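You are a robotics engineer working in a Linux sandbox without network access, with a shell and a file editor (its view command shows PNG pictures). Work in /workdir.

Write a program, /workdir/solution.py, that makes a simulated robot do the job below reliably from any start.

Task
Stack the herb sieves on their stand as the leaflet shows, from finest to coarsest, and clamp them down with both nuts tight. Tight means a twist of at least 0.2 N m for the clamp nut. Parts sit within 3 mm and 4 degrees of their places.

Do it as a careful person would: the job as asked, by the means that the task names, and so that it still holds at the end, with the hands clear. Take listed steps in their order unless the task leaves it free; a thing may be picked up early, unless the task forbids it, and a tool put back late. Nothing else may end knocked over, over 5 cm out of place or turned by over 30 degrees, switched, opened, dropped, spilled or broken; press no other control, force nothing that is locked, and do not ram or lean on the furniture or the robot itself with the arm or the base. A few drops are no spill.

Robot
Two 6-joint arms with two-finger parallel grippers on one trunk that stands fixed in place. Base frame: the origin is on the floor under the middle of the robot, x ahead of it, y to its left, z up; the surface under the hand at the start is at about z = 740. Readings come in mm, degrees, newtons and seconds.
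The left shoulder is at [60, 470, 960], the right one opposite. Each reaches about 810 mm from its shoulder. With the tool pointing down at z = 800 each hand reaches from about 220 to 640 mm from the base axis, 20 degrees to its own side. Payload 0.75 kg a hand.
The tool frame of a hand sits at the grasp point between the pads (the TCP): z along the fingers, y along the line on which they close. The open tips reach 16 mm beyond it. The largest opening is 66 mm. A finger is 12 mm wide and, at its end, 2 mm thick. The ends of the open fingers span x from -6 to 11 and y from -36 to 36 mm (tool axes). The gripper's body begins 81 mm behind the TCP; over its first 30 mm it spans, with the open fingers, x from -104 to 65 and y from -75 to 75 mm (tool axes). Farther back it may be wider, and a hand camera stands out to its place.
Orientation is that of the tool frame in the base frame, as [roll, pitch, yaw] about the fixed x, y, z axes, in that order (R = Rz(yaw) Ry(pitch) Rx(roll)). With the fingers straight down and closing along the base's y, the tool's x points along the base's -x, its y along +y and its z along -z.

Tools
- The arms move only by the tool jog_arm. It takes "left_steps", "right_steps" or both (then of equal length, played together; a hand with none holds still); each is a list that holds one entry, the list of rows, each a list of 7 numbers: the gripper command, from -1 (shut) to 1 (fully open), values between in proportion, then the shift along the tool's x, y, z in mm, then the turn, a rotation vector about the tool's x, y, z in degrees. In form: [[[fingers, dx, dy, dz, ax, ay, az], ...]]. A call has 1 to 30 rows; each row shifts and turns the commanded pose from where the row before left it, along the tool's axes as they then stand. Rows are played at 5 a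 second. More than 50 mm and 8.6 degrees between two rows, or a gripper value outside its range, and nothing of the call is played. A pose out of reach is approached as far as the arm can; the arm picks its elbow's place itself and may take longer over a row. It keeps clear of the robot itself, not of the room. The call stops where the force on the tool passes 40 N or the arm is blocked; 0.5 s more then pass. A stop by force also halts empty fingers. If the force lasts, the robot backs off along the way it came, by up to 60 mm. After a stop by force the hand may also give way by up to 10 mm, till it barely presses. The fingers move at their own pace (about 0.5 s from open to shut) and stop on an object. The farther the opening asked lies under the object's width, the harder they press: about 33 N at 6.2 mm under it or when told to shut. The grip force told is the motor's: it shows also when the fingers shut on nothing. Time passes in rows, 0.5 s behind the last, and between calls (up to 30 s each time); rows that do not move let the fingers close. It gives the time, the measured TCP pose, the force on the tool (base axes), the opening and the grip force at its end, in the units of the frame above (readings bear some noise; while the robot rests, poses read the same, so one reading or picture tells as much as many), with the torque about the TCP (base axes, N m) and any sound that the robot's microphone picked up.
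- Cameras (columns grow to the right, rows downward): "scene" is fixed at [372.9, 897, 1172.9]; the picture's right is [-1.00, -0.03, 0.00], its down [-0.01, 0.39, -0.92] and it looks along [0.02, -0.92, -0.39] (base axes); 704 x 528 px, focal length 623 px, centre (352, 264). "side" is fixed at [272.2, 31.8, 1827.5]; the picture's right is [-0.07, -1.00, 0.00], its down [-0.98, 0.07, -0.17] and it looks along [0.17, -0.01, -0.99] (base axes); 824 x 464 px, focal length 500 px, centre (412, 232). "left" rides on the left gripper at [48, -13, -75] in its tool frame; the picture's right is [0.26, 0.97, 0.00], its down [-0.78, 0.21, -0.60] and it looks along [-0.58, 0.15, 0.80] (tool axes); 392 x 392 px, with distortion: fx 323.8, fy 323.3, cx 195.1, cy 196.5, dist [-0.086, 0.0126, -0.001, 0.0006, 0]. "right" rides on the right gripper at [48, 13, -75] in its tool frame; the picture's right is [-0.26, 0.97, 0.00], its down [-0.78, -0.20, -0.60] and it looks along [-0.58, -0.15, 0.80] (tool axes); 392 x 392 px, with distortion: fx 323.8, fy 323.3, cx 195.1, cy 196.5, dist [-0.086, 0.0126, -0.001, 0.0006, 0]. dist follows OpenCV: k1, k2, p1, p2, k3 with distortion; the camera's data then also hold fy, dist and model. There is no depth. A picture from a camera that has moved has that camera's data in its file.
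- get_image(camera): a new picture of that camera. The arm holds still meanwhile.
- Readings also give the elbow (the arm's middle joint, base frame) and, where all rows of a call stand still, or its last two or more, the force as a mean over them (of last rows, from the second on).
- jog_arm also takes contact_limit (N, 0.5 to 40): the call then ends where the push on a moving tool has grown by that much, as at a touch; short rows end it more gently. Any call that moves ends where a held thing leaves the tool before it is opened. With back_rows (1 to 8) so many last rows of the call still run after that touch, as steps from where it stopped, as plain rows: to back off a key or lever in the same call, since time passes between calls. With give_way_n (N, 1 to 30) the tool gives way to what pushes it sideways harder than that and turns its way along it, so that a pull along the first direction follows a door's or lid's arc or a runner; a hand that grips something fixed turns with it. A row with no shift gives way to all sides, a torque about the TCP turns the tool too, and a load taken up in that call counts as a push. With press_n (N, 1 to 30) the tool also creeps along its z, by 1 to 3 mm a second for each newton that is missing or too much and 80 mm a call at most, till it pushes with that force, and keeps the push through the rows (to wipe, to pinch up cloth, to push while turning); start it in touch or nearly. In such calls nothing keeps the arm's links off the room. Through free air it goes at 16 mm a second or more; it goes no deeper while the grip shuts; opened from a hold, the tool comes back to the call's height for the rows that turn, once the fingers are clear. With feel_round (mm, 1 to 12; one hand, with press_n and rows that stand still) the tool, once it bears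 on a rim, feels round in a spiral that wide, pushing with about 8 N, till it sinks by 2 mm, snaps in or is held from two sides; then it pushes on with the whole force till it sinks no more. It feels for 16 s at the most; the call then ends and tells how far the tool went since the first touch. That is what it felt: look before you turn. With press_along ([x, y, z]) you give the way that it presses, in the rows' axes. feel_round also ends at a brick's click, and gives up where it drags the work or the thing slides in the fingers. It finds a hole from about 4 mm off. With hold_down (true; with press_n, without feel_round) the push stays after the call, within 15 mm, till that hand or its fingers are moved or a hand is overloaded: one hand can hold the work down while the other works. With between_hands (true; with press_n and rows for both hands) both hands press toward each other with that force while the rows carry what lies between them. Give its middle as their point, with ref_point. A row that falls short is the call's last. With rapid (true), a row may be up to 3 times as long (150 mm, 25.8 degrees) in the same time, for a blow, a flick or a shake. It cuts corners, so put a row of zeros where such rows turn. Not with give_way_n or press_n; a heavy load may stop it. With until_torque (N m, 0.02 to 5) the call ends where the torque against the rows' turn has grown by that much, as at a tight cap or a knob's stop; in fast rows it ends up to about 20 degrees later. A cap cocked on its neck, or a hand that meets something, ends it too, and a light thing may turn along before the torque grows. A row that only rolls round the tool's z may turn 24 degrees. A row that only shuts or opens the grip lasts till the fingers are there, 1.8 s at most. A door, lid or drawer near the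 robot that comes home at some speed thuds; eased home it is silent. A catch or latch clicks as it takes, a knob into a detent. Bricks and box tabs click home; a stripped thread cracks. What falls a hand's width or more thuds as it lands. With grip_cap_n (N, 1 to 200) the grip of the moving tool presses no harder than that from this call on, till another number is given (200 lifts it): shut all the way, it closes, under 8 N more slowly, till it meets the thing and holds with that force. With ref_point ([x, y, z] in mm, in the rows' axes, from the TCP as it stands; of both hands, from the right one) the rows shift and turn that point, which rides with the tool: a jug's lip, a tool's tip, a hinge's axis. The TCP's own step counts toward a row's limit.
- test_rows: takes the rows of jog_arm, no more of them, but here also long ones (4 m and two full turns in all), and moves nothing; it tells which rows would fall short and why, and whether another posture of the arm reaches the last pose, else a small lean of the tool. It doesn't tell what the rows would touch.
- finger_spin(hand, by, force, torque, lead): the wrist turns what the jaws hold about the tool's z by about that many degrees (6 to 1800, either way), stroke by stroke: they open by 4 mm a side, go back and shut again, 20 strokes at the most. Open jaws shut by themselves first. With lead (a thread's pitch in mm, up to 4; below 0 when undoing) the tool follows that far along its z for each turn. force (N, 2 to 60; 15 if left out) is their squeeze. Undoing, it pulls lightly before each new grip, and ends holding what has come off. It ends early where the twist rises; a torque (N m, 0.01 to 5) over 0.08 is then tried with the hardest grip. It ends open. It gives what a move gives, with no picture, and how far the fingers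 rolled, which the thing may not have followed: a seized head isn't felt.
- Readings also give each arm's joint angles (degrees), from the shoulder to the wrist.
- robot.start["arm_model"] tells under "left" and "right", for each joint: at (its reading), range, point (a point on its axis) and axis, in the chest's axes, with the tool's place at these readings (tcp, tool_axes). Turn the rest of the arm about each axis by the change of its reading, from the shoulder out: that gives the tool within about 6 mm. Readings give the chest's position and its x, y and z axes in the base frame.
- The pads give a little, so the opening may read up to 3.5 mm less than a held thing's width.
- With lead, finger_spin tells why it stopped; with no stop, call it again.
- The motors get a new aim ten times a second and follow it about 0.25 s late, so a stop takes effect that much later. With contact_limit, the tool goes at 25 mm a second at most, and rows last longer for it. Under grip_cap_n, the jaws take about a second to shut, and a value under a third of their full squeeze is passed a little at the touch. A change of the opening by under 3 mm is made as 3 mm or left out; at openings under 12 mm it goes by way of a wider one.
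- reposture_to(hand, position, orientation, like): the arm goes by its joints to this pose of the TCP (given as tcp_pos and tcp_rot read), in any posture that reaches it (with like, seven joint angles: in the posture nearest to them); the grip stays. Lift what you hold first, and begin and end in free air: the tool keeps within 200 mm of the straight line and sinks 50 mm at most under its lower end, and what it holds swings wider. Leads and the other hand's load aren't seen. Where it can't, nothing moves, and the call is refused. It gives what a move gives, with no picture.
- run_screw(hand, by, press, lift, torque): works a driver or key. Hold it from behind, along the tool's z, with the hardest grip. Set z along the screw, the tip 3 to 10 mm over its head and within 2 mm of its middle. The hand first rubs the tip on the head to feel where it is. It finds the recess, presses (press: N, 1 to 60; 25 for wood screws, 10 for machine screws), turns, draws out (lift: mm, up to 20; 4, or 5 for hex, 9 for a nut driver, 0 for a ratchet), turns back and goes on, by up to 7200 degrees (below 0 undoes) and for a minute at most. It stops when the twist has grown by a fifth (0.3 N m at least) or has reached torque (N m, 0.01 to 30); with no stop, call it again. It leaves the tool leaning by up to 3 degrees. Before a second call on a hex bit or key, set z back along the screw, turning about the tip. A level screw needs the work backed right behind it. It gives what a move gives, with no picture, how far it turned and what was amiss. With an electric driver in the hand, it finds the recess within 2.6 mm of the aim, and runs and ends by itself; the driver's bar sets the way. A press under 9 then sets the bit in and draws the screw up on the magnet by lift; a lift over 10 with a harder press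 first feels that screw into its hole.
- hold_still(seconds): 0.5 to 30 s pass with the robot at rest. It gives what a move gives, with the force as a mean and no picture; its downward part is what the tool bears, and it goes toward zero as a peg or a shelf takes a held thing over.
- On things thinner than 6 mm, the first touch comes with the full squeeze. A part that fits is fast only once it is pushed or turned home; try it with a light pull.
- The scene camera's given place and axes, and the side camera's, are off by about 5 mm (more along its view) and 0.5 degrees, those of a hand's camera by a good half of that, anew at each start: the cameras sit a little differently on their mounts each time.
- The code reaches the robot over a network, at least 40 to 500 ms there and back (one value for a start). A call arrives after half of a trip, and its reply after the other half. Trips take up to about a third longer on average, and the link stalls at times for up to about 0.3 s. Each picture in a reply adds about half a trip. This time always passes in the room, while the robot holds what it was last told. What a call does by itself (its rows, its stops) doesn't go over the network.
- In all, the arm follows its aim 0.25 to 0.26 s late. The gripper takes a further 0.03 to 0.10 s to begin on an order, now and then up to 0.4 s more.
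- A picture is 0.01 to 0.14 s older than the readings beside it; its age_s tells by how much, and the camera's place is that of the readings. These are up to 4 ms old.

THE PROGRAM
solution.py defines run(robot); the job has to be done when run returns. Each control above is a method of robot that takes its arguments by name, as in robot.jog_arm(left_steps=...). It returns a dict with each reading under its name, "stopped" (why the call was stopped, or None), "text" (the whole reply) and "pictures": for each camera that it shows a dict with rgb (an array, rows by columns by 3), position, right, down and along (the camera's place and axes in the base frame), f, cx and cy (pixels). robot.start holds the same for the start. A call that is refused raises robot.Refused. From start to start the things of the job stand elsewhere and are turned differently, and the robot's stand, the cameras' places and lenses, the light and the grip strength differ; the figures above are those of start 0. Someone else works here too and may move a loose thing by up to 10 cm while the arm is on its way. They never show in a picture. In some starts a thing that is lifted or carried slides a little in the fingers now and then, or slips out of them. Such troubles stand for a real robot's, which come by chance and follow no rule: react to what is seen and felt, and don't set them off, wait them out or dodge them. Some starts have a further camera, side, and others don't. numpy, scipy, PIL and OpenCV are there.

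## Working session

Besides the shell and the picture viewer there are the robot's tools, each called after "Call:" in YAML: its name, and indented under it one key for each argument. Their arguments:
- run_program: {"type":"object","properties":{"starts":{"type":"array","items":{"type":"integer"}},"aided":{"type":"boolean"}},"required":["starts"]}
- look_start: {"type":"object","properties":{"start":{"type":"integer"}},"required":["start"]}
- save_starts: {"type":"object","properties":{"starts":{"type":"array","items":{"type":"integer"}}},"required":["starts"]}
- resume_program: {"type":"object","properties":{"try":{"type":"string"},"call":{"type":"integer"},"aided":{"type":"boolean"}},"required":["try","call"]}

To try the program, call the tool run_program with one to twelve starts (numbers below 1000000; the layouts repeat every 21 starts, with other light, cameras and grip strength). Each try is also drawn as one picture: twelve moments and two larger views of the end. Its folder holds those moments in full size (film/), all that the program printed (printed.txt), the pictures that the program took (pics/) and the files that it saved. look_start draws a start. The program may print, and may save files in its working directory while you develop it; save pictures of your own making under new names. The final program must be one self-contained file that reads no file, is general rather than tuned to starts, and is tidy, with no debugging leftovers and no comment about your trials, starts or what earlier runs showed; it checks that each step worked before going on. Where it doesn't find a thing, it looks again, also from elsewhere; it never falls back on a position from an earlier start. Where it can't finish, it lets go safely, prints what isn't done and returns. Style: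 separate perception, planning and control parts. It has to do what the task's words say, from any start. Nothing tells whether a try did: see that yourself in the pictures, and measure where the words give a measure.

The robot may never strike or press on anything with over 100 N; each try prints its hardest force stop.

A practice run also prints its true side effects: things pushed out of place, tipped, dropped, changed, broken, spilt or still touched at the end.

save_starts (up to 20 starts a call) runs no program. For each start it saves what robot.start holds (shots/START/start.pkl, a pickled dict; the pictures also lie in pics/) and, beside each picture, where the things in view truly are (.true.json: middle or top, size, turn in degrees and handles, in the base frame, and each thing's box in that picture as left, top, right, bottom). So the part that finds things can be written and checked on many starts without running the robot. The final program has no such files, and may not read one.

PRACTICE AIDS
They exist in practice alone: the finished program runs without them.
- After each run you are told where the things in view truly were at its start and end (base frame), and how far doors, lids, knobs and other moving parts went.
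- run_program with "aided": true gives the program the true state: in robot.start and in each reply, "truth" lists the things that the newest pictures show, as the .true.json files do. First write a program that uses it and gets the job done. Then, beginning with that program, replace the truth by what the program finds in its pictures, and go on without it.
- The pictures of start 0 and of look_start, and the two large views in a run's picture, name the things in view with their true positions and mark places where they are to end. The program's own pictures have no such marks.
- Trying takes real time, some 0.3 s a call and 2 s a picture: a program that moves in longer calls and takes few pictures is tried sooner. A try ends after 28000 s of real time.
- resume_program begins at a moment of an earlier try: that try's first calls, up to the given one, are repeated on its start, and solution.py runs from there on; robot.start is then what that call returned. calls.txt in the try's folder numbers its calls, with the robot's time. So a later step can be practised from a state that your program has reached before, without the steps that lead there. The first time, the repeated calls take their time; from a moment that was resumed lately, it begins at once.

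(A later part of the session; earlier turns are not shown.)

```bash
cd /workdir && cat src/p2_plan.py
```

```text
# ---------------------------------------------------------------------------------------------
# Planning: the arm's kinematics and shape
# ---------------------------------------------------------------------------------------------

JOINT_AXES = (2, 1, 1, 0, 1, 0)
JOINT_LOW = np.array([-150.0, -60.0, 22.0, -120.0, 8.0, -165.0])
JOINT_HIGH = np.array([150.0, 69.7, 165.0, 120.0, 120.0, 165.0])
JOINT_SPARE = np.array([3.0, 0.6, 4.0, 8.0, 3.0, 8.0])  # what plans keep free for corrections
LINKS = [np.eye(4), np.eye(4),
         turn(1, ELBOW_SET) @ shift(z=UPPER_ARM) @ turn(1, -ELBOW_SET - 90), shift(x=FOREARM), np.eye(4), np.eye(4)]
FLANGE = turn(1, 90)
TOOL_DOWN = np.diag([-1.0, 1.0, -1.0, 1.0])
GAZE = unit(np.array([-0.42, 0.12, 0.9]))  # from the left camera through the gap between the open fingers


def tool_pose(place, heading, tilt):
    """The tool with its closing axis level. It points down, and by tilt outwards along heading."""
    return shift(*place) @ turn(2, heading) @ turn(1, -tilt) @ TOOL_DOWN


def joint_frames(shoulder, joints):
    frames = [shift(*shoulder)]
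    for link, axis, angle in zip(LINKS, JOINT_AXES, joints):
        frames.append(frames[-1] @ link @ turn(axis, angle))
    return frames[1:]


def forward(shoulder, joints):
    return joint_frames(shoulder, joints)[-1] @ FLANGE @ shift(z=HAND)


def backward(shoulder, tool):
    """The joints that bring the tool to a pose, with elbow and wrist bent the usual way; None if too far."""
    wrist = tool[:3, 3] - HAND * tool[:3, 2] - shoulder
    distance = np.linalg.norm(wrist)
    if not 60 < distance < UPPER_ARM + FOREARM - 0.5:
        return None
    at_shoulder = math.degrees(math.acos((UPPER_ARM ** 2 + distance ** 2 - FOREARM ** 2) / (2 * UPPER_ARM * distance)))
    at_elbow = math.degrees(math.acos((UPPER_ARM ** 2 + FOREARM ** 2 - distance ** 2) / (2 * UPPER_ARM * FOREARM)))
    swing = bearing(wrist)
    lift = math.degrees(math.acos(wrist[2] / distance)) - at_shoulder - ELBOW_SET
    bend = 180 - at_elbow + ELBOW_SET
    rest = (turn(2, swing) @ turn(1, lift + bend - 90)).T @ tool @ FLANGE.T
    return np.array([swing, lift, bend, bearing([-rest[2, 0], rest[1, 0]]),
                     math.degrees(math.acos(np.clip(rest[0, 0], -1, 1))), bearing([rest[0, 2], rest[0, 1]])])


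def finger_balls(opening):
    """Balls (x, y, z, radius) that fill the fingers, in the tool's frame."""
    balls = []
    for z in (13.5, 8, 1, -8, -19, -32, -46, -58):
        front, back, thickness = finger_section(z)
        radius = min(thickness / 2, 14.0)
        balls += [(x, side * (opening / 2 + radius), z, radius + 0.5)
                  for x in (front + radius, back - radius) for side in (1, -1)]
    return np.array(balls)


def body_balls(side):
    """Balls that fill the rest of the hand: the rail, both cameras and the wrist."""
    balls = [(x, y, -83, 18) for x in (-8, 8) for y in range(-60, 61, 20)]
    balls += [(x, y, -98, 13) for x in (-25, 25) for y in (-30, 0, 30)]
    balls += [(53, -13 * side, -80, 17), (32, -8 * side, -88, 10), (-50, 0, -128, 18), (-8, 0, -120, 35)]
    balls += [(-5, 0, -160, 43), (0, 0, -200, 43)] + [(x, y, z, 23) for x, z in ((-100, -118), (-78, -126)) for y in (-8, 8)]
    return np.array(balls, float)


def part_balls(kind):
    """Balls that fill a carried part, in its own frame."""
    if kind == "nut":
        return np.array([(0, 0, 9, 13.0)])
    if kind == "bar":
        return np.array([(x, 0, 25, 12.0) for x in range(-68, 69, 17)] + [(x, 0, 11, 12.0) for x in (-25, 25)])
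    return np.c_[circle(RING_RADIUS - 12, 12.0, 12)[0], np.full(12, 13.0)]


def moved_balls(matrix, balls):
    return np.c_[transform(matrix, balls[:, :3]), balls[:, 3]]


class Kinematics:
    """One arm's true geometry: the nominal one with the errors that the calibration finds."""

    def __init__(self, side, chest, mount):
        self.side, self.nominal_shoulder = side, chest + SHOULDER * [1, side, 1]
        self.base = Slack(20, 10, 10, 0, 0, 0)
        self.zeros = [Slack(0, 0, 0, *np.eye(3)[axis] * spread) for axis, spread in zip(JOINT_AXES, (1, 0.7, 0.7, 4, 4, 4))]
        self.mount = [Slack(2.5, 2.5, 2.5, 0.3, 0.3, 0.3), mount]
        self.body = body_balls(side)

    def slacks(self):
        return [self.base, *self.zeros, self.mount[0]]

    def shoulder(self):
        return self.nominal_shoulder + self.base.value[:3]

    def offsets(self):
        return np.array([zero.value[3 + axis] for zero, axis in zip(self.zeros, JOINT_AXES)])

    def chain(self, read_joints, read_tool, play):
        """The chain to the tool for one reading. Play is the slack that the calibration leaves in that posture."""
        chain = [shift(*self.nominal_shoulder), self.base]
        for link, axis, angle, zero in zip(LINKS, JOINT_AXES, read_joints, self.zeros):
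            chain += [link @ turn(axis, angle), zero]
        finer = inverse(forward(self.nominal_shoulder, read_joints)) @ read_tool
        return chain + [FLANGE, play, shift(z=HAND) @ finer]

    def tool(self, joints):
        return forward(self.shoulder(), joints)

    def solve(self, tool, spare=0.0):
        """The true joints for a tool pose, or None where they would come within spare of their limits."""
        joints = backward(self.shoulder(), tool)
        if joints is None:
            return None
        read = joints - self.offsets()
        return joints if (read > JOINT_LOW + spare).all() and (read < JOINT_HIGH - spare).all() else None

    def balls(self, joints, opening, load=None):
        """The balls of the fingers with their load (balls in the tool's frame), and those of the hand and arm."""
        frames = joint_frames(self.shoulder(), joints)
        tool = frames[-1] @ FLANGE @ shift(z=HAND)
        shoulder, elbow, wrist = (frames[k][:3, 3] for k in (1, 2, 3))
        limbs = [(*(wrist + (elbow - wrist) * t), 44 if t < 0.4 else 34) for t in np.linspace(0.15, 1, 7)]
        limbs += [(*(elbow + (shoulder - elbow) * t), 34) for t in (0.15, 0.3, 0.45, 0.6)]
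        fingers = finger_balls(opening) if load is None else np.vstack([finger_balls(opening), load])
        return moved_balls(tool, fingers), np.vstack([moved_balls(tool, self.body), limbs])

    def gazing(self, target, distance, heading, tilt):
        """The tool pose from which the hand's camera sees a point between the fingers."""
        tool = tool_pose((0, 0, 0), heading, tilt)
        ahead = compose(self.mount)[:3, 3] + GAZE * [1, self.side, 1] * distance
        return shift(*(target - transform(tool, ahead))) @ tool


# ---------------------------------------------------------------------------------------------
# Planning: what stands in the way, and paths round it
# ---------------------------------------------------------------------------------------------

CELL = 10.0
GRID = np.stack(np.meshgrid(np.arange(150, 1000, CELL), np.arange(-900, 900, CELL), indexing="ij"), -1)
PLATFORM_FRONT, PLATFORM_DROP = 195.0, 122.0  # the robot's platform, from the base axis and under the shoulders
OPEN_GROUND = 430.0  # nothing tall stands nearer to the robot than this
TALL = 280.0


def cell_of(places):
    cells = np.round((np.asarray(places)[..., :2] - GRID[0, 0]) / CELL).astype(int)
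    return tuple(np.moveaxis(np.clip(cells, 0, np.array(GRID.shape[:2]) - 1), -1, 0))


class Thing:
    def __init__(self, kind, place):
        self.kind, self.place, self.fitted = kind, place, False

    def posts(self):
        """Upright cylinders (x, y, radius, top) that cover the thing."""
        if self.kind == "bar":
            posts = [(x, 0, 15, BAR_TOP) for x in range(-70, 71, 14)]
        elif self.kind == "stand":
            posts = [(x, y, 26, PLATE_TOP + 5) for x in (-62, -21, 21, 62) for y in (-35, 0, 35)]
            posts += [(0, 0, SEAT_RADIUS, SEAT_TOP)] + [(x, 0, ROD_RADIUS, ROD_TOP) for x in (-ROD_OFFSET, ROD_OFFSET)]
        elif self.kind == "lid":
            posts = [(0, 0, RING_RADIUS, LID_TOP), (0, 0, KNOB_RADIUS, KNOB_TOP)]
        else:
            posts = [(0, 0, NUT_RADIUS, NUT_HEIGHT) if self.kind == "nut" else (0, 0, RING_RADIUS, RING_HEIGHT)]
        posts = np.array(posts, float)
        return np.c_[transform(level(self.place), posts[:, :3] * [1, 1, 0])[:, :2], posts[:, 2], posts[:, 3] + self.place[2, 3]]


def posts_of(things):
    return np.vstack([thing.posts() for thing in things] + [[(-1e4, 0, 1, 0)]])


def gap_to_posts(balls, posts):
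    aside = np.hypot(balls[:, None, 0] - posts[:, 0], balls[:, None, 1] - posts[:, 1]) - posts[:, 2]
    above = balls[:, None, 2] - posts[:, 3]
    return (np.where((aside > 0) & (above > 0), np.hypot(aside, above), np.maximum(aside, above)) - balls[:, None, 3]).min()


def gap_between(balls, others):
    return (np.linalg.norm(balls[:, None, :3] - others[:, :3], axis=2) - balls[:, None, 3] - others[:, 3]).min()


class World:
    """The things found so far, and which of the table is known to be clear."""

    def __init__(self):
        self.things = []
        self.to_edge = np.zeros(GRID.shape[:2])
        self.to_tall = OPEN_GROUND - GRID[..., 0]
        self.tall_top = TABLE + ROD_TOP

    def one(self, kind):
        return next((thing for thing in self.things if thing.kind == kind), None)

    def map_table(self, views):
        """Takes for table what was seen as wood or lies by a known thing. The rest may be tall, like the leaflet."""
        floor = np.dstack([GRID, np.full(GRID.shape[:2], TABLE)])
        clear = np.zeros(GRID.shape[:2], bool)
        for view in views:
            pixels, ahead = view.pixels(floor), transform(inverse(compose(view.chain)), floor)[..., 2] > 50
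            clear |= ahead & view.shows(pixels) & (sample(cv2.blur(view.map("wood"), (5, 5)), pixels) > 0.7)
        for x, y, radius, _ in posts_of(self.things):
            clear |= np.hypot(GRID[..., 0] - x, GRID[..., 1] - y) < radius + 15
        unknown = ndimage.binary_opening(np.pad(~clear, 4, constant_values=True), np.ones((7, 7)))[4:-4, 4:-4]
        self.to_edge = ndimage.distance_transform_edt(~unknown) * CELL
        tall = unknown & (GRID[..., 0] > OPEN_GROUND)
        self.to_tall = (ndimage.distance_transform_edt(~tall) - ndimage.distance_transform_edt(tall)) * CELL
        self.tall_top = TABLE + TALL

    def free_spots(self, radius, without=()):
        """Places on the table with this much room round them."""
        posts = posts_of([thing for thing in self.things if thing not in without])
        room = (np.linalg.norm(GRID[:, :, None] - posts[:, :2], axis=3) - posts[:, 2]).min(2)
        return GRID[(np.minimum(room, self.to_edge - CELL) > radius) & (GRID[..., 0] > PLATFORM_FRONT + radius + 30)]


class Space:
    """The room that one arm has: the world and the other arm, less the things that its fingers are to touch."""

    def __init__(self, world, model, others, opening, load=None, touching=None, carried=None):
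        self.world, self.model, self.others, self.opening, self.load = world, model, others, opening, load
        things = [thing for thing in world.things if thing is not carried]
        self.posts = posts_of(things)
        rods = self.posts[self.posts[:, 2] == ROD_RADIUS]
        self.finger_posts = np.vstack([posts_of([thing for thing in things if thing not in (touching or ())]), rods])
        self.touches_table = touching is not None

    def gap(self, joints, loaded=True):
        """The least distance of the arm from anything."""
        fingers, body = self.model.balls(joints, self.opening, self.load if loaded else None)
        balls = np.vstack([fingers, body])
        low = body if self.touches_table else balls
        platform = np.maximum(balls[:, 0] - PLATFORM_FRONT, balls[:, 2] - self.model.nominal_shoulder[2] + PLATFORM_DROP)
        tall = np.maximum(self.world.to_tall[cell_of(balls)], balls[:, 2] - self.world.tall_top)
        gaps = [gap_to_posts(fingers, self.finger_posts), gap_to_posts(body, self.posts), (low[:, 2] - low[:, 3]).min() - TABLE,
                (np.minimum(platform - 10, tall) - balls[:, 3]).min()]
        if self.others is not None:
            gaps.append(gap_between(balls, self.others) - 15)
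        return min(gaps)

    def cost(self, tools, least=4.0):
        """How awkward a series of tool poses is; infinite if one is out of reach or too near to something.

        At the first pose the load is where it belongs, and may touch.
        """
        postures = [self.model.solve(tool, JOINT_SPARE) for tool in tools]
        if any(joints is None for joints in postures):
            return math.inf
        gap = math.inf
        for joints in postures:
            gap = min(gap, self.gap(joints, loaded=joints is not postures[0]))
            if gap < least:
                return math.inf
        _, lift, bend, roll, pitch, spin = postures[0]
        strain = np.array([1.4 * ramp(lift, 62, 69), ramp(bend, 60, 26), ramp(pitch, 35, 11), roll / 90, spin / 170])
        return strain @ strain + 3 * ramp(gap, 24, 0) ** 2

    def travel(self, start, end):
        """About how far the hand moves between two postures."""
        return float(np.linalg.norm((end - start) * [9, 8, 6, 2.5, 3.5, 2]))

    def route(self, start, goal, margin=22.0):
        """The postures to pass on a clear way from start to goal."""
        ends = [(joints, self.gap(joints) - 2) for joints in (start, goal)]

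        def clear(a, b):
            for t in np.linspace(0, 1, int(self.travel(a, b) / 18) + 2)[1:]:
                joints = a + (b - a) * t
                if self.gap(joints) < min(margin, *(gap + 0.12 * self.travel(end, joints) for end, gap in ends)):
                    return False
            return True

        if clear(start, goal):
            return [goal]
        nodes = [start, goal] + self.detours(start, goal)
        reached, edges = {}, [(0.0, 0.0, 0, 0)]
        while edges:
            _, length, node, before = heapq.heappop(edges)
            if node in reached or (node and not clear(nodes[before], nodes[node])):
                continue
            reached[node] = reached[before] + [nodes[node]] if node else []
            if node == 1:
                return reached[node]
            for other, joints in enumerate(nodes):
                total = length + self.travel(nodes[node], joints) + 40
                if other not in reached:
                    heapq.heappush(edges, (total + self.travel(joints, goal), total, other, node))
        if margin > 10:
            return self.route(start, goal, margin / 2)
        raise Failure("there is no clear way for the arm")

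    def detours(self, start, goal):
        """Postures above and behind the start, the goal and the middle of the way."""
        postures = []
        for joints in (start, goal, (start + goal) / 2):
            tool = self.model.tool(joints)
            inward = unit((self.model.shoulder() - tool[:3, 3]) * [1, 1, 0])
            for way, back, up in itertools.product((inward, [-1, 0, 0]), (0, 60, 150), (0, 40, 100, 180, 270)):
                posture = self.model.solve(shift(*np.multiply(way, back)) @ shift(z=up) @ tool)
                if posture is not None and (back or (up and way is inward)) and self.gap(posture) > 10:
                    postures.append(posture)
        return postures


# ---------------------------------------------------------------------------------------------
# Planning: grips
# ---------------------------------------------------------------------------------------------

GRASPS = {  # height of the fingertips, the part's top, the gripped width and the opening to come with
    "ring": (12.0, RING_HEIGHT, RING_RADIUS - RING_BORE, 22.0),
    "lid": (LID_TOP + 3.5, KNOB_TOP, 2 * KNOB_RADIUS, 42.0),
    "bar": (BEAM_BOTTOM - 4, BAR_TOP, BAR_WIDTH, 46.0),
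    "nut": (5.0, NUT_HEIGHT, 2 * NUT_RADIUS, 46.0)}
TILTS = (0, 10, 20, 28, 35, 41, 46, 51, 56)
LIFT = 50.0


class Grip:
    """How a hand holds a kind of part: the tool's tilt, and for a ring the side whose wall is pinched."""

    def __init__(self, kind, tilt, side):
        self.kind, self.tilt, self.side = kind, tilt, side
        floor, top, self.width, self.opening = GRASPS.get(kind, GRASPS["ring"])
        tool = tool_pose((0, 0, 0), 0, tilt)
        z = np.linspace(FINGER_TIP, -30, 47)
        edges = transform(tool, np.vstack([np.c_[x, 0 * z, z] for x in finger_section(z)[:2]]))
        lowest = edges[edges[:, 2].argmin()]
        patch = edges[edges[:, 2] < lowest[2] + top - floor, 0]
        ahead = (patch.min() + patch.max()) / 2 if side else (lowest[0] - 2) * ramp(tilt, 0, 30)
        self.tool = shift(-ahead, -side * (RING_RADIUS + RING_BORE) / 2, floor - lowest[2]) @ tool

    def at(self, place, heading):
        """The tool's pose on a part that stands at a place."""
        return level(place, place[2, 3]) @ turn(2, heading - yaw_of(place)) @ self.tool

    def load(self):
        return moved_balls(inverse(self.tool), part_balls(self.kind))

    def headings(self, model, place):
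        if self.kind == "bar":
            return [yaw_of(place), yaw_of(place) + 180]
        return bearing(place[:3, 3] - model.shoulder()) + np.arange(-72, 73, 8)

    def best(self, space, place, way):
        """The least awkward heading at a place, as (cost, tool pose). The way holds the shifts passed before."""
        tools = [self.at(place, heading) for heading in self.headings(space.model, place)]
        options = [(space.cost([tool] + [shift(*step) @ tool for step in way]), tool) for tool in tools]
        return min(options, key=lambda option: option[0])


def grips_for(kind):
    return [Grip(kind, tilt, side) for tilt in TILTS for side in ((0,) if kind in GRASPS else (1, -1))]



class Move:
    """A plan to take a part from where it stands to a place: the arm, its grip and the tool's pose at both ends."""

    def __init__(self, cost, arm, grip, pick, drop, way):
        self.cost, self.arm, self.grip, self.pick, self.drop, self.way = cost, arm, grip, pick, drop, way

    def waypoints(self):
        return [shift(*step) @ self.drop for step in self.way]


UPWARD = [(0, 0, 22), (0, 0, LIFT)]


def plan_move(world, arms, thing, place, way, onto=()):
    """The easiest way to take a thing to a place with one grip, or None. It comes in along the way, backwards."""
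    moves = []
    for arm, grip in itertools.product(arms, grips_for(thing.kind)):
        cost, pick = grip.best(Space(world, arm.model, None, grip.opening, touching=[thing]), thing.place, UPWARD)
        if cost < math.inf:
            space = Space(world, arm.model, None, grip.opening, grip.load(), touching=onto, carried=thing)
            more, drop = grip.best(space, place, way)
            moves.append(Move(cost + more + (grip.tilt / 60) ** 2, arm, grip, pick, drop, way))
    best = min(moves, key=lambda move: move.cost, default=None)
    return best if best and best.cost < math.inf else None


def plan_relay(world, arms, thing, place, way, onto):
    """A move to a free spot on the table from which the thing can be taken on to its place."""
    here, middle = thing.place, np.array([400.0, place[1, 3] / 2])
    spots = world.free_spots(np.hypot(*(thing.posts()[:, :2] - here[:2, 3]).T).max() + thing.posts()[0, 2] + 16, [thing])
    tried = []
    for spot in spots[np.argsort(np.linalg.norm(spots - middle, axis=1))]:
        if len(tried) < 14 and all(math.dist(spot, other) > 45 for other in tried):
            tried.append(spot)
            thing.place = between = standing(*spot, yaw=yaw_of(place))
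            onward = plan_move(world, arms, thing, place, way, onto)
            thing.place = here
            move = onward and plan_move(world, arms, thing, between, UPWARD)
            if move:
                return move
    raise Failure(f"no hand can bring the {thing.kind} to its place")


def plan_gaze(space, target, distance, tilts, swings=range(-60, 61, 15)):
    """The easiest tool pose from which the hand's camera sees a point, or None. Swings are off the arm's own line."""
    ahead = bearing(target - space.model.shoulder())
    tools = [space.model.gazing(target, distance, ahead + swing * space.model.side, tilt) for swing in swings for tilt in tilts]
    costs = [space.cost([tool], least=20.0) for tool in tools]
    return tools[int(np.argmin(costs))] if min(costs) < math.inf else None
```

```bash
cd /workdir && cat src/p3_control.py src/p4_job.py
```

```text
# ---------------------------------------------------------------------------------------------
# Control: moving the soft arms
# ---------------------------------------------------------------------------------------------

FAST, STEADY, SLOW = 34.0, 14.0, 6.0  # mm in a row
ROW_TURN, ROWS_IN_CALL = 7.0, 30
SHUT = 0.0


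def read_pose(reply, name):
    roll, pitch, yaw = reply[f"{name}_tcp_rot"]
    return shift(*reply[f"{name}_tcp_pos"]) @ turn(2, yaw) @ turn(1, pitch) @ turn(0, roll)


def camera_pose(picture):
    u, _, v = np.linalg.svd(np.array([picture["right"], picture["down"], picture["along"]], float).T)
    return pose(u @ v, picture["position"])


def difference(start, goal):
    """The shift and the rotation vector from one pose to another, in base axes."""
    return np.r_[goal[:3, 3] - start[:3, 3], rotation_vector(goal @ inverse(start))]


class Friction:
    """How far the command must lead each joint: a bias, and a width in the direction of motion. A Kalman filter."""

    def __init__(self):
        self.state = np.array([(0, 0.2), (-0.4, 0.75), (-0.1, 0.35), (0, 0.15), (0, 0.15), (0, 0.25)])
        self.covariance = np.array([np.diag([0.5, 0.25 * width]) ** 2 for width in self.state[:, 1]])

    def lead(self, directions):
        return self.state[:, 0] + directions * self.state[:, 1]

    def forget(self, drift):
        self.covariance[:, 0, 0] += drift ** 2
        self.covariance[:, 1, 1] += (0.1 * drift) ** 2

    def learn(self, lead, directions):
        for joint in np.flatnonzero(np.abs(directions) == 1):
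            seen, covariance = np.array([1, directions[joint]]), self.covariance[joint]
            gain = covariance @ seen / (seen @ covariance @ seen + 0.06 ** 2)
            self.state[joint] += gain * (lead[joint] - seen @ self.state[joint])
            self.covariance[joint] = covariance - np.outer(gain, seen @ covariance)
        self.state[:, 1] = np.clip(self.state[:, 1], 0.03, 1.5)


class Arm:
    """One arm's readings and the pose last commanded. Postures and poses given to it are true ones, not read ones."""

    def __init__(self, name, start):
        mount = inverse(read_pose(start, name)) @ camera_pose(start["pictures"][name])
        self.name, self.friction = name, Friction()
        self.model = Kinematics(1 if name == "left" else -1, np.array(start["chest position"], float), mount)
        self.note(start)
        self.command, self.asked_opening, self.directions = self.read_tool, WIDE_OPEN, np.zeros(6)
        self.wood, self.play = None, None

    def note(self, reply):
        self.read_tool, self.opening = read_pose(reply, self.name), reply[f"{self.name}_opening"]
        self.read_joints = backward(self.model.nominal_shoulder, self.read_tool)
        if self.read_joints is None:
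            side = self.model.side
            self.read_joints = np.delete(reply[f"{self.name}_joint angles"], 2) * [-side, 1, 1, -side, 1, -side]

    def joints(self):
        return self.read_joints + self.model.offsets()

    def tool(self):
        return self.model.tool(self.joints())

    def balls(self):
        return np.vstack(self.model.balls(self.joints(), self.opening))

    def chain(self, read_tool):
        """The chain to the tool. Pictures taken while the arm stays put share one play."""
        self.play = self.play or Slack(0.5, 0.5, 0.5, 0.12, 0.12, 0.12)
        return self.model.chain(self.read_joints, read_tool, self.play)

    def row(self, step=(0,) * 6):
        return [2 * self.asked_opening / WIDE_OPEN - 1, *map(float, step)]

    def rows(self, postures):
        """The rows that take the arm through these postures, each joint's command leading it by its friction."""
        rows, before, self.play = [], self.joints(), None
        for joints in postures:
            self.directions, before = np.clip((joints - before) / 0.02, -1, 1), joints
            asked = forward(self.model.nominal_shoulder, joints - self.model.offsets() + self.friction.lead(self.directions))
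            step = inverse(self.command) @ asked
            parts = 1 + int(max(np.linalg.norm(step[:3, 3]) / 49, np.linalg.norm(rotation_vector(step)) / 8.5))
            for left in range(parts, 0, -1):
                step = inverse(self.command) @ asked
                step = np.r_[step[:3, 3], rotation_vector(step)] / left
                rows.append(self.row(step))
                self.command = self.command @ nudge(step)
        return rows

    def learn(self, travel):
        """After a move in free air, compares the command with the reading."""
        asked = backward(self.model.nominal_shoulder, self.command)
        self.friction.forget(0.04 + min(0.5, 0.01 * travel))
        if asked is None or np.abs(asked - self.read_joints - self.friction.lead(self.directions)).max() > 3.0:
            self.restart(self.directions)
        else:
            self.friction.learn(asked - self.read_joints, self.directions)

    def restart(self, directions=0.0):
        """Takes the command from the reading, where the robot has not kept the one that it was given."""
        self.command = forward(self.model.nominal_shoulder, self.read_joints + self.friction.lead(directions))
        self.friction.forget(0.5)

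    def line(self, goal):
        """The postures along a straight line from the present pose."""
        start = self.tool()
        step = difference(start, goal)
        postures = []
        for t in np.linspace(0, 1, int(np.linalg.norm(step[:3]) / 10) + 2)[1:]:
            tool = nudge(np.r_[0, 0, 0, step[3:] * t]) @ start
            tool[:3, 3] = start[:3, 3] + step[:3] * t
            postures.append(self.model.solve(tool))
            if postures[-1] is None:
                raise Failure(f"the {self.name} arm cannot reach far enough")
        return postures

    def correction(self, error, point, tolerances):
        """The joint step that best removes a small error at a point that rides on the tool.

        No joint stops just where it should, so only those are moved that are worth that risk.
        """
        joints, here = self.joints(), self.tool() @ point
        levers = np.array([difference(here, self.model.tool(joints + step) @ point) for step in np.eye(6) * 0.1]).T
        levers, error = 10 * levers / tolerances[:, None], error / tolerances
        risks = (levers ** 2).sum(0) * (0.05 + 0.12 * self.friction.state[:, 1]) ** 2
        options = []
        for chosen in list(itertools.product((0, 1), repeat=6))[1:]:
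            some = levers * chosen
            step = np.linalg.solve(some.T @ some + 0.02 * np.eye(6), some.T @ error)
            options.append((((some @ step - error) ** 2).sum() + risks @ chosen, step))
        return min(options, key=lambda option: option[0])[1]


def paced(paths, speed):
    """For each arm one posture per row along its path, all in step and with a gentle start and end."""
    fine, lengths = {}, {}
    for arm, postures in paths.items():
        corners = [arm.joints(), *postures]
        pieces = np.linspace(0, 1, max(1, 12 // len(postures)) + 1)[1:]
        fine[arm] = np.array([corners[0]] + [a + (b - a) * t for a, b in zip(corners, corners[1:]) for t in pieces])
        tools = [arm.model.tool(joints) for joints in fine[arm]]
        steps = np.array([difference(a, b) for a, b in zip(tools, tools[1:])])
        rows = np.maximum(np.linalg.norm(steps[:, :3], axis=1) / speed, np.linalg.norm(steps[:, 3:], axis=1) / min(ROW_TURN, speed / 2))
        lengths[arm] = np.r_[0, np.cumsum(rows + 1e-6)]
    count = math.ceil(max(length[-1] for length in lengths.values())) + 2
    pace = np.minimum(np.minimum(np.arange(count) + 0.5, count - np.arange(count) - 0.5), 2)
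    shares = np.cumsum(pace) / pace.sum()
    return {arm: np.array([np.interp(shares * lengths[arm][-1], lengths[arm], joint) for joint in fine[arm].T]).T for arm in paths}


class Rig:
    """Both arms and their cameras."""

    def __init__(self, robot):
        self.robot = robot
        self.arms = [Arm(name, robot.start) for name in ("left", "right")]

    def other(self, arm):
        return self.arms[arm is self.arms[0]]

    def call(self, tool, **arguments):
        reply = getattr(self.robot, tool)(**arguments)
        for arm in self.arms:
            arm.note(reply)
        return reply

    def play(self, rows):
        """Plays each arm's rows. A stop by force is a failure."""
        count = max(map(len, rows.values()))
        rows = {arm: own + [arm.row()] * (count - len(own)) for arm, own in rows.items()}
        for first in range(0, count, ROWS_IN_CALL):
            reply = self.call("jog_arm", **{f"{arm.name}_steps": [own[first:first + ROWS_IN_CALL]] for arm, own in rows.items()})
            if reply["stopped"]:
                for arm in rows:
                    arm.restart()
                raise Failure(f"a move was stopped: {reply['stopped']}")

    def step(self, postures, free=True):
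        """Goes through one posture per row. Free says that the hands end up touching nothing."""
        starts = {arm: arm.joints() for arm in postures}
        self.play({arm: arm.rows(own) + [arm.row()] for arm, own in postures.items()})
        if free:
            for arm, start in starts.items():
                arm.learn(np.abs(arm.joints() - start).max())

    def move(self, paths, speed=FAST, free=True):
        self.step(paced(paths, speed), free)

    def slide(self, arm, goal, speed=STEADY, free=True):
        self.move({arm: arm.line(goal)}, speed, free)

    def settle(self, arm, goal, point, tolerances, tries=8):
        """Works the tool onto a goal, till a point that rides on it is within the tolerances (shift and turn)."""
        for left in range(tries, -1, -1):
            error = difference(arm.tool() @ point, goal @ point)
            if np.linalg.norm(error[:2] / tolerances[:2]) < 1 and (np.abs(error) < tolerances).all():
                return True
            if left:
                self.step({arm: [arm.joints() + arm.correction(error, point, np.array(tolerances, float))]})
        return False

    def set_fingers(self, arms, opening):
        for arm in arms:
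            arm.asked_opening = opening
        self.play({arm: [arm.row()] * 2 for arm in arms})

    def picture(self, arm):
        """A picture from a hand's camera, with the chain that leads to that hand and the fingers' opening."""
        picture = self.robot.get_image(camera=arm.name)["pictures"][arm.name]
        return picture, arm.chain(camera_pose(picture) @ inverse(arm.model.mount[1])), arm.opening

    def view(self, arm, taken=None):
        picture, hand, opening = taken or self.picture(arm)
        return View(picture, arm.wood, hand, arm.model.mount, opening)

# ---------------------------------------------------------------------------------------------
# The job: looking
# ---------------------------------------------------------------------------------------------

SURVEY = [  # left-hand poses (place, heading, tilt) that look over the table from well above the rods
    ((300, 250, 1080), 0, -10), ((300, 130, 1060), -30, -10), ((400, 200, 1060), -30, 20), ((480, 170, 1030), 60, 10),
    ((420, 330, 1070), 0, 15), ((520, 420, 1020), -70, 20), ((420, 440, 1060), 15, -5), ((300, 470, 1080), 20, -10)]
REST = ((290, 400, 1020), 0, 10)
PITCH = RING_HEIGHT - SKIRT_HEIGHT
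PAN_LEVEL = SEAT_TOP - SKIRT_HEIGHT


def mirrored(arm, place, heading, tilt):
    side = arm.model.side
    return tool_pose((place[0], place[1] * side, place[2]), heading * side, tilt)


def above(matrix, height):
    return shift(z=height) @ matrix


class Job:
    def __init__(self, robot):
        self.rig, self.world = Rig(robot), World()
        self.arms = self.rig.arms
        self.held = {arm: None for arm in self.arms}
        self.stack = []

    def space(self, arm, others=None, touching=None):
        thing, grip = self.held[arm] or (None, None)
        others = self.rig.other(arm).balls() if others is None else others
        return Space(self.world, arm.model, others, max(arm.opening, 3), grip and grip.load(), touching, thing)

    def travel(self, arm, tool):
        """Goes to a tool pose by a clear way. The other arm makes room if it has to."""
        goal, other = arm.model.solve(tool), self.rig.other(arm)
        if goal is None:
            raise Failure(f"the {arm.name} arm cannot reach far enough")
        self.make_room(other, np.vstack(arm.model.balls(goal, WIDE_OPEN)))
        for joints in self.space(arm).route(arm.joints(), goal):
            self.rig.move({arm: [joints]}, FAST * (0.7 if self.held[arm] else 1))

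    def make_room(self, arm, balls):
        if gap_between(arm.balls(), balls) < 30:
            for joints in self.space(arm).route(arm.joints(), arm.model.solve(mirrored(arm, *REST))):
                self.rig.move({arm: [joints]})

    def survey(self):
        """Looks over the table with both hands, finds the things and calibrates the arms on them."""
        taken = {arm: [] for arm in self.arms}
        for look in SURVEY:
            self.rig.move({arm: [arm.model.solve(mirrored(arm, *look))] for arm in self.arms})
            for arm in self.arms:
                taken[arm].append(self.rig.picture(arm))
        views, fingers, slacks = [], [], []
        for arm in self.arms:
            arm.wood = wood_colour([picture["rgb"] for picture, _, _ in taken[arm]])
            views += [self.rig.view(arm, picture) for picture in taken[arm]]
            fingers.append(sight_fingers(views[-len(SURVEY):]))
            slacks += arm.model.slacks() + fingers[-1].chain[-1:]
        calibrate(views, slacks, fingers, SIEVES, calibrated=False)
        for closer in (True, False):
            self.world.things = [Thing(kind, place) for kind, place, _ in calibrate(views, slacks, fingers, SHAPES, True)]
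            self.world.map_table(views)
            if closer:
                views += [view for arm in self.arms for view in self.close_views(arm)]

    def close_views(self, arm):
        """Views of the nearest things from low down and from all sides, in postures like those of the work."""
        things = [thing for thing in self.world.things if thing.kind in SIEVES + ("stand",)]
        things.sort(key=lambda thing: np.linalg.norm(thing.place[:3, 3] - [450, 150 * arm.model.side, TABLE]))
        looks = [((0, 10), (-60, -45)), ((35, 45), (30, 45)), ((0, 10), (45, 60)), ((35, 45), (-45, -30)), ((20, 30), (-15, 0, 15))]
        views = []
        for tilts, swings in looks:
            for thing in things[len(views) % 3:][:4]:
                tool = plan_gaze(self.space(arm), thing.place[:3, 3] + [0, 0, 20], 210, tilts, swings)
                if tool is not None:
                    self.travel(arm, tool)
                    views.append(self.rig.view(arm))
                    break
        self.travel(arm, mirrored(arm, *REST))
        return views

    def confirm(self, arm, thing):
        """Whether a thing close under the hand is still in its place, which is then known more exactly."""
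        slack = Slack(3, 3, 0.7, 0.3, 0.3, 2 * (thing.kind in OBLONG))
        sighting = Sighting(self.rig.view(arm), DETAILS[thing.kind], [thing.place, slack])
        home_in([sighting], [slack], 16)
        report("confirm", thing.kind, [sighting], place_of(sighting))
        if shown_well(sighting):
            thing.place = level(place_of(sighting))
        return shown_well(sighting)

    def spot(self, arm, thing):
        """Looks for a thing anywhere on the table from where the hand is, and notes its place."""
        twins = [other for other in self.world.things if other is not thing and other.kind == thing.kind]
        seen = [sighting for _, sighting in detect(self.rig.view(arm), [thing.kind])
                if all(apart(place_of(sighting), twin.place) > 20 for twin in twins)]
        if seen:
            thing.place = level(place_of(max(seen, key=Sighting.hits)))
        return bool(seen)

    def search(self, thing):
        """Looks for a thing round its last place, then all over the table."""
        arms = sorted(self.arms, key=lambda arm: -arm.model.side * thing.place[1, 3])
        for arm in arms:
            self.rig.set_fingers([arm], WIDE_OPEN)
            tools = [plan_gaze(self.space(arm), thing.place[:3, 3], 340, (0, 15, 30), swings) for swings in ((-45, -30), (0,), (30, 45))]
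            for tool in [tool for tool in tools if tool is not None] + [mirrored(arm, *look) for look in SURVEY]:
                self.travel(arm, tool)
                if self.spot(arm, thing):
                    return
        raise Failure(f"the {thing.kind} is not to be found")

    # -----------------------------------------------------------------------------------------
    # The job: taking and setting down
    # -----------------------------------------------------------------------------------------

    def take(self, thing, move):
        """Grips a thing on the table and lifts it."""
        arm, grip, planned = move.arm, move.grip, thing.place
        self.rig.set_fingers([arm], grip.opening)
        self.travel(arm, above(move.pick, LIFT))
        if not self.confirm(arm, thing):
            self.search(thing)
            if apart(thing.place, planned) > 6:
                raise Failure(f"the {thing.kind} has moved")
            self.rig.set_fingers([arm], grip.opening)
            self.travel(arm, above(move.pick, LIFT))
        turned_by = wrap(yaw_of(thing.place) - yaw_of(planned), 180) * (thing.kind == "bar")
        tool = grip.at(thing.place, yaw_of(move.pick @ inverse(grip.tool)) + turned_by)
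        self.rig.slide(arm, above(tool, 22))
        self.rig.settle(arm, above(tool, 22), np.eye(4), (1.5, 1.5, 3, 2, 2, 2), 3)
        self.rig.slide(arm, tool, SLOW)
        self.rig.settle(arm, tool, np.eye(4), (1.0, 1.0, 1.2, 1.2, 1.2, 1.2), 4)
        self.rig.set_fingers([arm], SHUT)
        self.held[arm] = thing, grip
        self.check_grip(arm)
        self.rig.slide(arm, above(tool, LIFT))
        self.check_grip(arm)

    def check_grip(self, arm):
        thing, grip = self.held[arm]
        if not max(1.0, grip.width - 4) < arm.opening < grip.width + 3:
            raise Failure(f"the {arm.name} hand does not hold the {thing.kind}")

    def in_hand(self, arm, *views):
        """The held part as the hand's own view shows it, and any further views."""
        thing, grip = self.held[arm]
        chain = views[0].hand + [Slack(2.5, 0.7, 2.5, 2, 5, 2), inverse(grip.tool)]
        sightings = [Sighting(view, DETAILS[thing.kind], chain) for view in views]
        home_in(sightings, [chain[-2]] + [view.hand[-2] for view in views], 20)
        return sightings

    def let_go(self, arm, opening):
        self.rig.set_fingers([arm], opening)
        self.held[arm] = None
        self.rig.slide(arm, above(arm.tool(), 22), SLOW)

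    def set_down(self, move):
        """Stands the held thing on the table."""
        arm, (thing, grip) = move.arm, self.held[move.arm]
        self.travel(arm, above(move.drop, LIFT))
        self.check_grip(arm)
        holding = inverse(arm.tool()) @ place_of(self.in_hand(arm, self.rig.view(arm))[0])
        thing.place = level(move.drop @ holding)
        tool = thing.place @ inverse(holding)
        self.rig.slide(arm, above(tool, 8))
        self.rig.settle(arm, above(tool, 8), holding, (3, 3, 1.5, 1.5, 1.5, 5), 3)
        self.rig.slide(arm, above(tool, -1), SLOW, free=False)
        self.let_go(arm, grip.opening)
        self.rig.slide(arm, above(move.drop, LIFT))

    # -----------------------------------------------------------------------------------------
    # The job: stacking
    # -----------------------------------------------------------------------------------------

    def top(self):
        return self.stack[-1] if self.stack else self.world.one("stand")

    def next_place(self):
        top = self.top()
        return level(top.place, TABLE + PAN_LEVEL + PITCH * len(self.stack))

    def post_watcher(self, watcher, move, target):
        """Brings the free hand to where it sees the target from the side, clear of the working arm's way."""
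        model = move.arm.model
        way = [model.solve(tool) for tool in [move.drop] + move.waypoints()]
        others = np.vstack([balls for joints in way for balls in model.balls(joints, move.grip.opening, move.grip.load())])
        self.rig.set_fingers([watcher], WIDE_OPEN)
        for distance in (190, 220, 260, 320):
            tool = plan_gaze(self.space(watcher, others), target, distance, (30, 38), range(-40, 41, 10))
            if tool is not None:
                self.travel(watcher, tool)
                return
        raise Failure("there is no place from which to watch the stack")

    def stack_view(self, arm):
        """A new view of the stack, less what a rod in front of it hides."""
        view, stand = self.rig.view(arm), self.world.one("stand").place
        eye = compose(view.chain)
        rods = [stand @ shift(x=offset) for offset in (ROD_OFFSET, -ROD_OFFSET)]
        return view.behind(*(cylinder_hull(rod, ROD_RADIUS + 1, PLATE_TOP, ROD_TOP) for rod in rods if apart(rod, eye) < apart(stand, eye)))

    def sight_top(self, watcher):
        """Finds the top of the stack, or the empty stand, in a new view."""
        top = self.top()
        slack = Slack(3, 3, 0.7, 0.3, 0.3, 2 * (top.kind == "stand"))
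        sighting = Sighting(self.stack_view(watcher), DETAILS[top.kind], [top.place, slack])
        home_in([sighting], [slack], 12)
        report("top", top.kind, [sighting], place_of(sighting))
        return sighting

    def measure(self, arm, top, earlier):
        """Fits the held part and the top of the stack to new views from both hands. Gives the part's pose."""
        views = [self.stack_view(arm), self.stack_view(self.rig.other(arm))]
        parts = self.in_hand(arm, *views)
        hull = cylinder_hull(place_of(parts[0]), RING_RADIUS + 0.5, 0, LID_TOP if self.held[arm][0].kind == "lid" else RING_HEIGHT)
        tops = [Sighting(view.behind(hull), top.shape, top.chain) for view in views]
        fit(parts + tops + earlier, [parts[0].chain[-2], top.chain[-1]] + [view.hand[-2] for view in views], (3, 2, 2))
        report("held", self.held[arm][0].kind, parts + tops, place_of(parts[0]), self.top().kind, place_of(top))
        return place_of(parts[0])

    def nest(self, move):
        """Brings the held part in between the rods and lowers it into the top of the stack."""
        arm, watcher, (thing, grip) = move.arm, self.rig.other(move.arm), self.held[move.arm]
        self.post_watcher(watcher, move, self.next_place()[:3, 3] + [0, 0, 12])
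        top = self.sight_top(watcher)
        waypoints = move.waypoints()[::-1]
        self.travel(arm, waypoints[0])
        self.check_grip(arm)
        self.rig.move({arm: [arm.model.solve(tool) for tool in waypoints[1:]]}, STEADY)
        self.check_grip(arm)
        for attempt in range(3):
            holding = inverse(arm.tool()) @ self.measure(arm, top, [top] * (attempt == 0))
            self.top().place = level(place_of(top), self.top().place[2, 3])
            place = self.next_place()
            place[2, 3] += top.chain[-1].value[2]
            place = place @ turn(2, yaw_of(move.drop @ holding) - yaw_of(place))
            tool = place @ inverse(holding)
            self.rig.slide(arm, above(tool, SKIRT_HEIGHT + 4), SLOW)
            self.rig.settle(arm, above(tool, SKIRT_HEIGHT + 3), holding, (0.6, 0.6, 1.5, 1.0, 1.0, 4))
            self.rig.slide(arm, above(tool, -1), SLOW / 2, free=False)
            self.check_grip(arm)
            reached = self.measure(arm, top, [])
            print("   off", difference(place, reached), round(arm.tool()[2, 3] - tool[2, 3], 1))
            if reached[2, 3] - place[2, 3] < 3.5 and lean_of(reached) < 3.5:
                break
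            self.rig.slide(arm, above(arm.tool(), 22), SLOW)
        else:
            raise Failure(f"the {thing.kind} does not go in")
        self.let_go(arm, grip.opening - 6)
        self.rig.move({arm: [arm.model.solve(tool) for tool in waypoints[-2::-1]]}, STEADY)
        thing.place = self.next_place()
        self.stack.append(thing)
        self.sight_top(watcher)

    def add(self, kind):
        """Adds one part to the stack."""
        thing, stand = self.world.one(kind), self.world.one("stand")
        front = stand.place[:3, 1] * -np.sign(stand.place[0, 1])
        way = [(0, 0, 22), front * 55 + [0, 0, 25], front * 110 + [0, 0, 30]]
        arguments = (self.world, self.arms, thing, self.next_place(), way, self.stack + [stand])
        move = plan_move(*arguments)
        if not move:
            move = plan_relay(*arguments)
            self.take(thing, move)
            self.set_down(move)
            move = plan_move(*arguments)
        print(kind, move.arm.name, move.grip.tilt, move.grip.side)
        self.take(thing, move)
        self.nest(move)


def run(robot):
    job = begin(robot)
    for kind in STACK_ORDER[len(job.stack):]:
        job.add(kind)
        checkpoint(job)
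```

```bash
cd /workdir && cat dev/rl.py dev/dry.py dev/mock.py dev/replay.py dev/lib.py dev/t5.py dev/mont.py; ls runs; ls runs/014_start0 | head -50; cat runs/014_start0/report.txt
```

```text
"""Loads a logged run with the calibration of its first checkpoint."""
from lib import *
import lib,io,zlib
NAME={'pan':'catch pan','lid':'sieve lid','bar':'clamp bar','nut':'clamp nut','stand':'sieve stand',**{c:c+' sieve' for c in SIEVES}}
MID={'pan':13,'lid':13.5,'bar':15.5,'nut':9,'stand':107,**{c:13 for c in SIEVES}}
class U(pickle.Unpickler):
    def persistent_load(s,i): return None if i=='robot' else lib.__dict__[i[2:]]
def cp(path): return U(io.BytesIO(zlib.decompress(open(path,'rb').read()))).load()
class Run:
    def __init__(s,run,base=None):
        s.dir=f'/workdir/runs/{run}'; s.log=pickle.load(open(s.dir+'/log.pkl','rb'))
        s.job=cp(base or sorted(glob.glob(s.dir+'/cp*.bin'))[0])
        s.reports=[(int(f[1:5]),*f[6:-4].split('_')) for f in sorted(os.listdir(s.dir)) if f.endswith('.jpg')]
    def view(s,i):
        n,k,o=s.log[i]; assert n=='get_image'; rd=next(o for _,_,o in s.log[i::-1] if 'left_tcp_pos' in o)
        a=s.job.arms[k['camera']=='right']; a.note(rd); a.play=None; p=o['pictures'][a.name]
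        v=s.job.rig.view(a,(p,a.chain(camera_pose(p)@inverse(a.model.mount[1])),a.opening)); v.arm=a; v.truth=o.get('truth',[]); return v
    def true(s,i,kind,near=None):
        for n,k,o in s.log[i::-1]:
            T=[t for t in o.get('truth',[]) if t['name']==NAME[kind]] if n in('get_image','start') else []
            if T: return T[0] if near is None else min(T,key=lambda t:np.linalg.norm(near-t['centre']))
def mid(kind,place): return transform(place,[0,0,MID[kind]])
"""Dry run of the job with perception replaced by the truth."""
import sys,os; sys.path.insert(0,'/workdir/dev')
import mock,t4,lib,truth
from lib import *
G=lib.__dict__
def go(n):
    robot=mock.Mock(n); w,_=t4.true_world(n); job=Job(robot); job.world=w
    for a in job.arms: a.friction.state[:]=[0,.03]; a.wood=np.array([.2,-.4])
    jog=robot.jog_arm; calls=[0,0]
    def j(**k):
        o=jog(**k); calls[0]+=1; calls[1]+=max(len(v[0]) for v in k.values() if isinstance(v,list))
        for a in job.arms:
            if a.asked_opening>0: o[a.name+'_opening']=a.asked_opening
            else: o[a.name+'_opening']=job.held[a][1].width if job.held[a] else job._w
        return o
    robot.jog_arm=j
    take=job.take
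    def take2(thing,move): job._w=move.grip.width; take(thing,move)
    job.take=take2; job.confirm=lambda a,t:True
    class S:
        def __init__(s,c): s.chain=c
    job.rig.view=lambda a,t=None:None
    job.in_hand=lambda a,v:[S([a.tool(),inverse(job.held[a][1].tool)])]
    job.sight_top=lambda w:S([job.top().place,Slack(0,0,0,0,0,0)])
    job.measure=lambda a,top,e:a.tool()@inverse(job.held[a][1].tool)
    G['print']=lambda *a,**k:None
    try:
        for a in job.arms: job.rig.move({a:[a.model.solve(mirrored(a,*SURVEY[-1]))]})
        v=[len(job.close_views(a)) for a in job.arms]
        for kind in STACK_ORDER: job.add(kind)
        print(n,'ok',v,calls)
    except Failure as f:
        import traceback; print(n,'FAIL',kind,f,[x.name for x in traceback.extract_tb(f.__traceback__)][1:])
for n in map(int,sys.argv[1:]): go(n)
"""Kinematic dry run; pictures are the start's."""
import sys,runpy,os; sys.path.insert(0,'/workdir/dev')
from lib import *
import truth
from scipy.spatial.transform import Rotation as Rot
class Refused(Exception): pass
class Mock:
    Refused=Refused
    def __init__(s,n):
        s.start=truth.start(n); s.start['truth']=truth.layout(n); s.o=dict(s.start)
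        s.P={h:read_pose(s.o,h) for h in('left','right')}
    def jog_arm(s,**k):
        for h,side in(('left',1),('right',-1)):
            if h+'_steps' in k:
                rows=k[h+'_steps'][0]; assert len(rows)<=30
                for r in rows:
                    assert np.linalg.norm(r[1:4])<=50 and (np.linalg.norm(r[4:])<=8.6 or (r[4]==r[5]==0 and abs(r[6])<=24)) and abs(r[0])<=1,r
                    s.P[h]=s.P[h]@nudge(r[1:])
                    if backward(np.array([60,470*side,960.]),s.P[h]) is None: print('OUT OF REACH',h,file=sys.stderr)
                s.o[h+'_tcp_pos']=list(s.P[h][:3,3]); s.o[h+'_tcp_rot']=list(Rot.from_matrix(s.P[h][:3,:3]).as_euler('xyz',degrees=True))
        return dict(s.o)
    def __getattr__(s,n): return lambda **k: dict(s.o)
if __name__=='__main__':
    os.chdir('/tmp'); runpy.run_path('/workdir/solution.py')['run'](Mock(int(sys.argv[1])))
"""Feeds a log's replies to solution.py for as long as it makes the same kinds of calls."""
import sys,runpy,os,pickle,shutil
run=sys.argv[1]; log=pickle.load(open(f'/workdir/runs/{run}/log.pkl','rb'))
class End(BaseException): pass
class R:
    Refused=type('Refused',(Exception,),{}); start=log[0][2]; i=0
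    def __getattr__(s,n):
        def f(**k):
            s.i+=1
            if s.i>=len(log) or log[s.i][0]!=n or k.get('camera')!=log[s.i][1].get('camera'): raise End(f'diverged at {s.i}: {n}')
            return log[s.i][2]
        return f
shutil.rmtree('/tmp/rp',ignore_errors=True); os.makedirs('/tmp/rp'); os.chdir('/tmp/rp')
try: runpy.run_path('/workdir/solution.py')['run'](R())
except End as e: print(e)
import glob,pickle,sys,os,json
for _f in sorted(glob.glob('/workdir/src/p*.py')): exec(compile(open(_f).read(),_f,'exec'))
np.set_printoptions(precision=2,suppress=True,linewidth=200)
from mont import montage
def draw(view,sightings,scale=2,edges=False):
    im=cv2.resize(view.rgb[...,::-1],None,fx=scale,fy=scale,interpolation=cv2.INTER_CUBIC)
    dot=lambda u,c:cv2.circle(im,tuple(int(v) for v in np.clip((u+.5)*scale-.5,-1e4,1e4)*16),12,c,-1,cv2.LINE_AA,4)
    for s in sightings:
        if s.view.rgb is not view.rgb: continue
        for P,uv,n,cls in s.outline():
            for u in uv: dot(u,(255,255,0))
        if edges and len(s.points):
            for u in s.edges: dot(u,(255,0,255))
    return im
def rpy(a): return turn(2,a[2])@turn(1,a[1])@turn(0,a[0])
from rl import *
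GR={'013_start2':{'pan':(41,-1),'green':(0,1)},'013_start5':{'pan':(0,-1)}}
ims=[]
for run in GR:
    R=Run(run)
    for i,tag,kind in R.reports:
        if tag!='held': continue
        own,w=R.view(i-1),R.view(i); g=Grip(kind,*GR[run][kind]); sl=Slack(2.5,.7,2.5,2,5,2)
        S=[Sighting(v,DETAILS[kind],own.hand+[sl,inverse(g.tool)]) for v in(own,w)]; slacks=[sl,own.hand[-2],w.hand[-2]]
        seek(S,slacks,20); seek(S,slacks,6,.3); fit(S,slacks,(2,2))
        t=R.true(i,kind); st=R.job.world.one('stand'); gauge=mid('stand',st.place)-R.true(i,'stand')['centre']
        print(run,i,kind,sl.value,[f'{s.hits()}/{s.expected}' for s in S],'err',mid(kind,place_of(S[0]))-t['centre']-gauge,'lean',round(lean_of(place_of(S[0])),1),t['tilt'])
        ims.append(np.hstack([draw(v,S,2,True)[:520] for v in(own,w)]))
montage([ims[k] for k in(0,2,5,9)],1,'/workdir/v/a.png',.8)
import sys, cv2, numpy as np
def montage(ims, cols, out, scale=1.0):
    ims=[cv2.imread(i) if isinstance(i,str) else i for i in ims]
    ims=[cv2.resize(i,None,fx=scale,fy=scale,interpolation=cv2.INTER_AREA if scale<1 else cv2.INTER_CUBIC) for i in ims]
    h=max(i.shape[0] for i in ims); w=max(i.shape[1] for i in ims)
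    rows=(len(ims)+cols-1)//cols
    M=np.zeros((rows*h,cols*w,3),np.uint8)
    for k,i in enumerate(ims):
        r,c=divmod(k,cols); M[r*h:r*h+i.shape[0],c*w:c*w+i.shape[1]]=i
    cv2.imwrite(out,M)
if __name__=='__main__':
    montage(sys.argv[4:],int(sys.argv[2]),sys.argv[1],float(sys.argv[3]))
003_start9
004_start0
005_start0
006_start0
007_start11
007_start2
007_start4
007_start9
008_start6
009_start6
010_start0
010_start2
010_start4
011_start0
012_start1
012_start12
012_start3
012_start5
012_start7
012_start8
013_start0
013_start2
013_start5
014_start0
014_start2
014_start5
014_start9
calls.txt
cp0046.bin
cp0072.bin
cp0097.bin
film
film.png
log.pkl
pics
printed.txt
r0049_confirm_pan.jpg
r0057_top_stand.jpg
r0062_held_pan.jpg
r0068_held_pan.jpg
r0072_top_pan.jpg
r0075_confirm_green.jpg
r0083_top_pan.jpg
r0088_held_green.jpg
r0093_held_green.jpg
r0097_top_green.jpg
r0101_confirm_red.jpg
r0109_top_green.jpg
r0114_held_red.jpg
r0122_held_red.jpg
r0125_held_red.jpg
r0132_held_red.jpg
r0135_held_red.jpg
r0144_held_red.jpg
report.txt
solution.py
49  confirm pan 63/73 | err [ 1.8  1.1 -0.2] at [496.0, -302.0, 753.0] tilt 0
57  top stand 184/188 | err [1.3 2.5 0.6] at [570.0, -20.0, 847.0] tilt 0
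62  held pan 34/45 85/167 17/28 122/133 rel [ 1.9  1.8 37.4] lean 3.3 | err [-2.  -0.7  0.3] tilt 4
68  held pan 34/47 102/167 17/38 112/135 rel [ 1.   0.2 20.8] lean 1.1 | err [-0.6 -1.  -1.2] tilt 2
72  top pan 138/166 | err [2.6 2.  0.1] at [570.0, -20.0, 772.0] tilt 0
75  confirm green 50/65 | err [ 2.   1.6 -0. ] at [645.0, 239.0, 753.0] tilt 0
83  top pan 127/165 | err [ 2.1  1.2 -0.6] at [570.0, -20.0, 772.0] tilt 0
88  held green 22/52 73/168 32/36 81/102 rel [ 1.6 -3.3 38.1] lean 2.4 | err [ 0.  -0.4  0.1] tilt 1
93  held green 35/51 73/166 17/17 32/39 rel [ 0.4  0.8 19. ] lean 1.0 | err [ 0.4  0.6 -1. ] tilt 1
97  top green 100/161 | err [ 0.4  2.2 -0.1] at [570.0, -20.0, 791.0] tilt 0
101  confirm red 40/69 | err [ 0.8 -0.6  0.6] at [387.0, 265.0, 753.0] tilt 0
109  top green 94/167 | err [ 2.6  0.9 -0.2] at [570.0, -20.0, 791.0] tilt 0
114  held red 22/45 76/169 21/50 58/111 rel [ 6.4  1.5 38.4] lean 5.0 | err [ 1.4  3.  -1.7] tilt 5
122  held red 33/47 77/163 16/21 21/36 rel [ 0.6 -1.3 21.2] lean 3.8 | err [-0.3 -1.   1.2] tilt 2
125  held red 17/41 59/162 28/54 54/101 rel [-3.  -0.3 37.6] lean 3.2 | err [-0.4  1.1  2.6] tilt 2
132  held red 37/48 79/167 3/15 25/44 rel [ 1.6 -1.1 23.6] lean 3.8 | err [-0.2 -1.2  1.6] tilt 4
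135  held red 17/40 64/166 24/43 53/110 rel [ 1.7 -0.6 43. ] lean 0.3 | err [ 0.9 -0.6  3. ] tilt 4
144  held red 30/45 62/166 6/14 25/40 rel [ 0.9 -1.  24.6] lean 3.8 | err [-1.  -0.2  2.6] tilt 5
```

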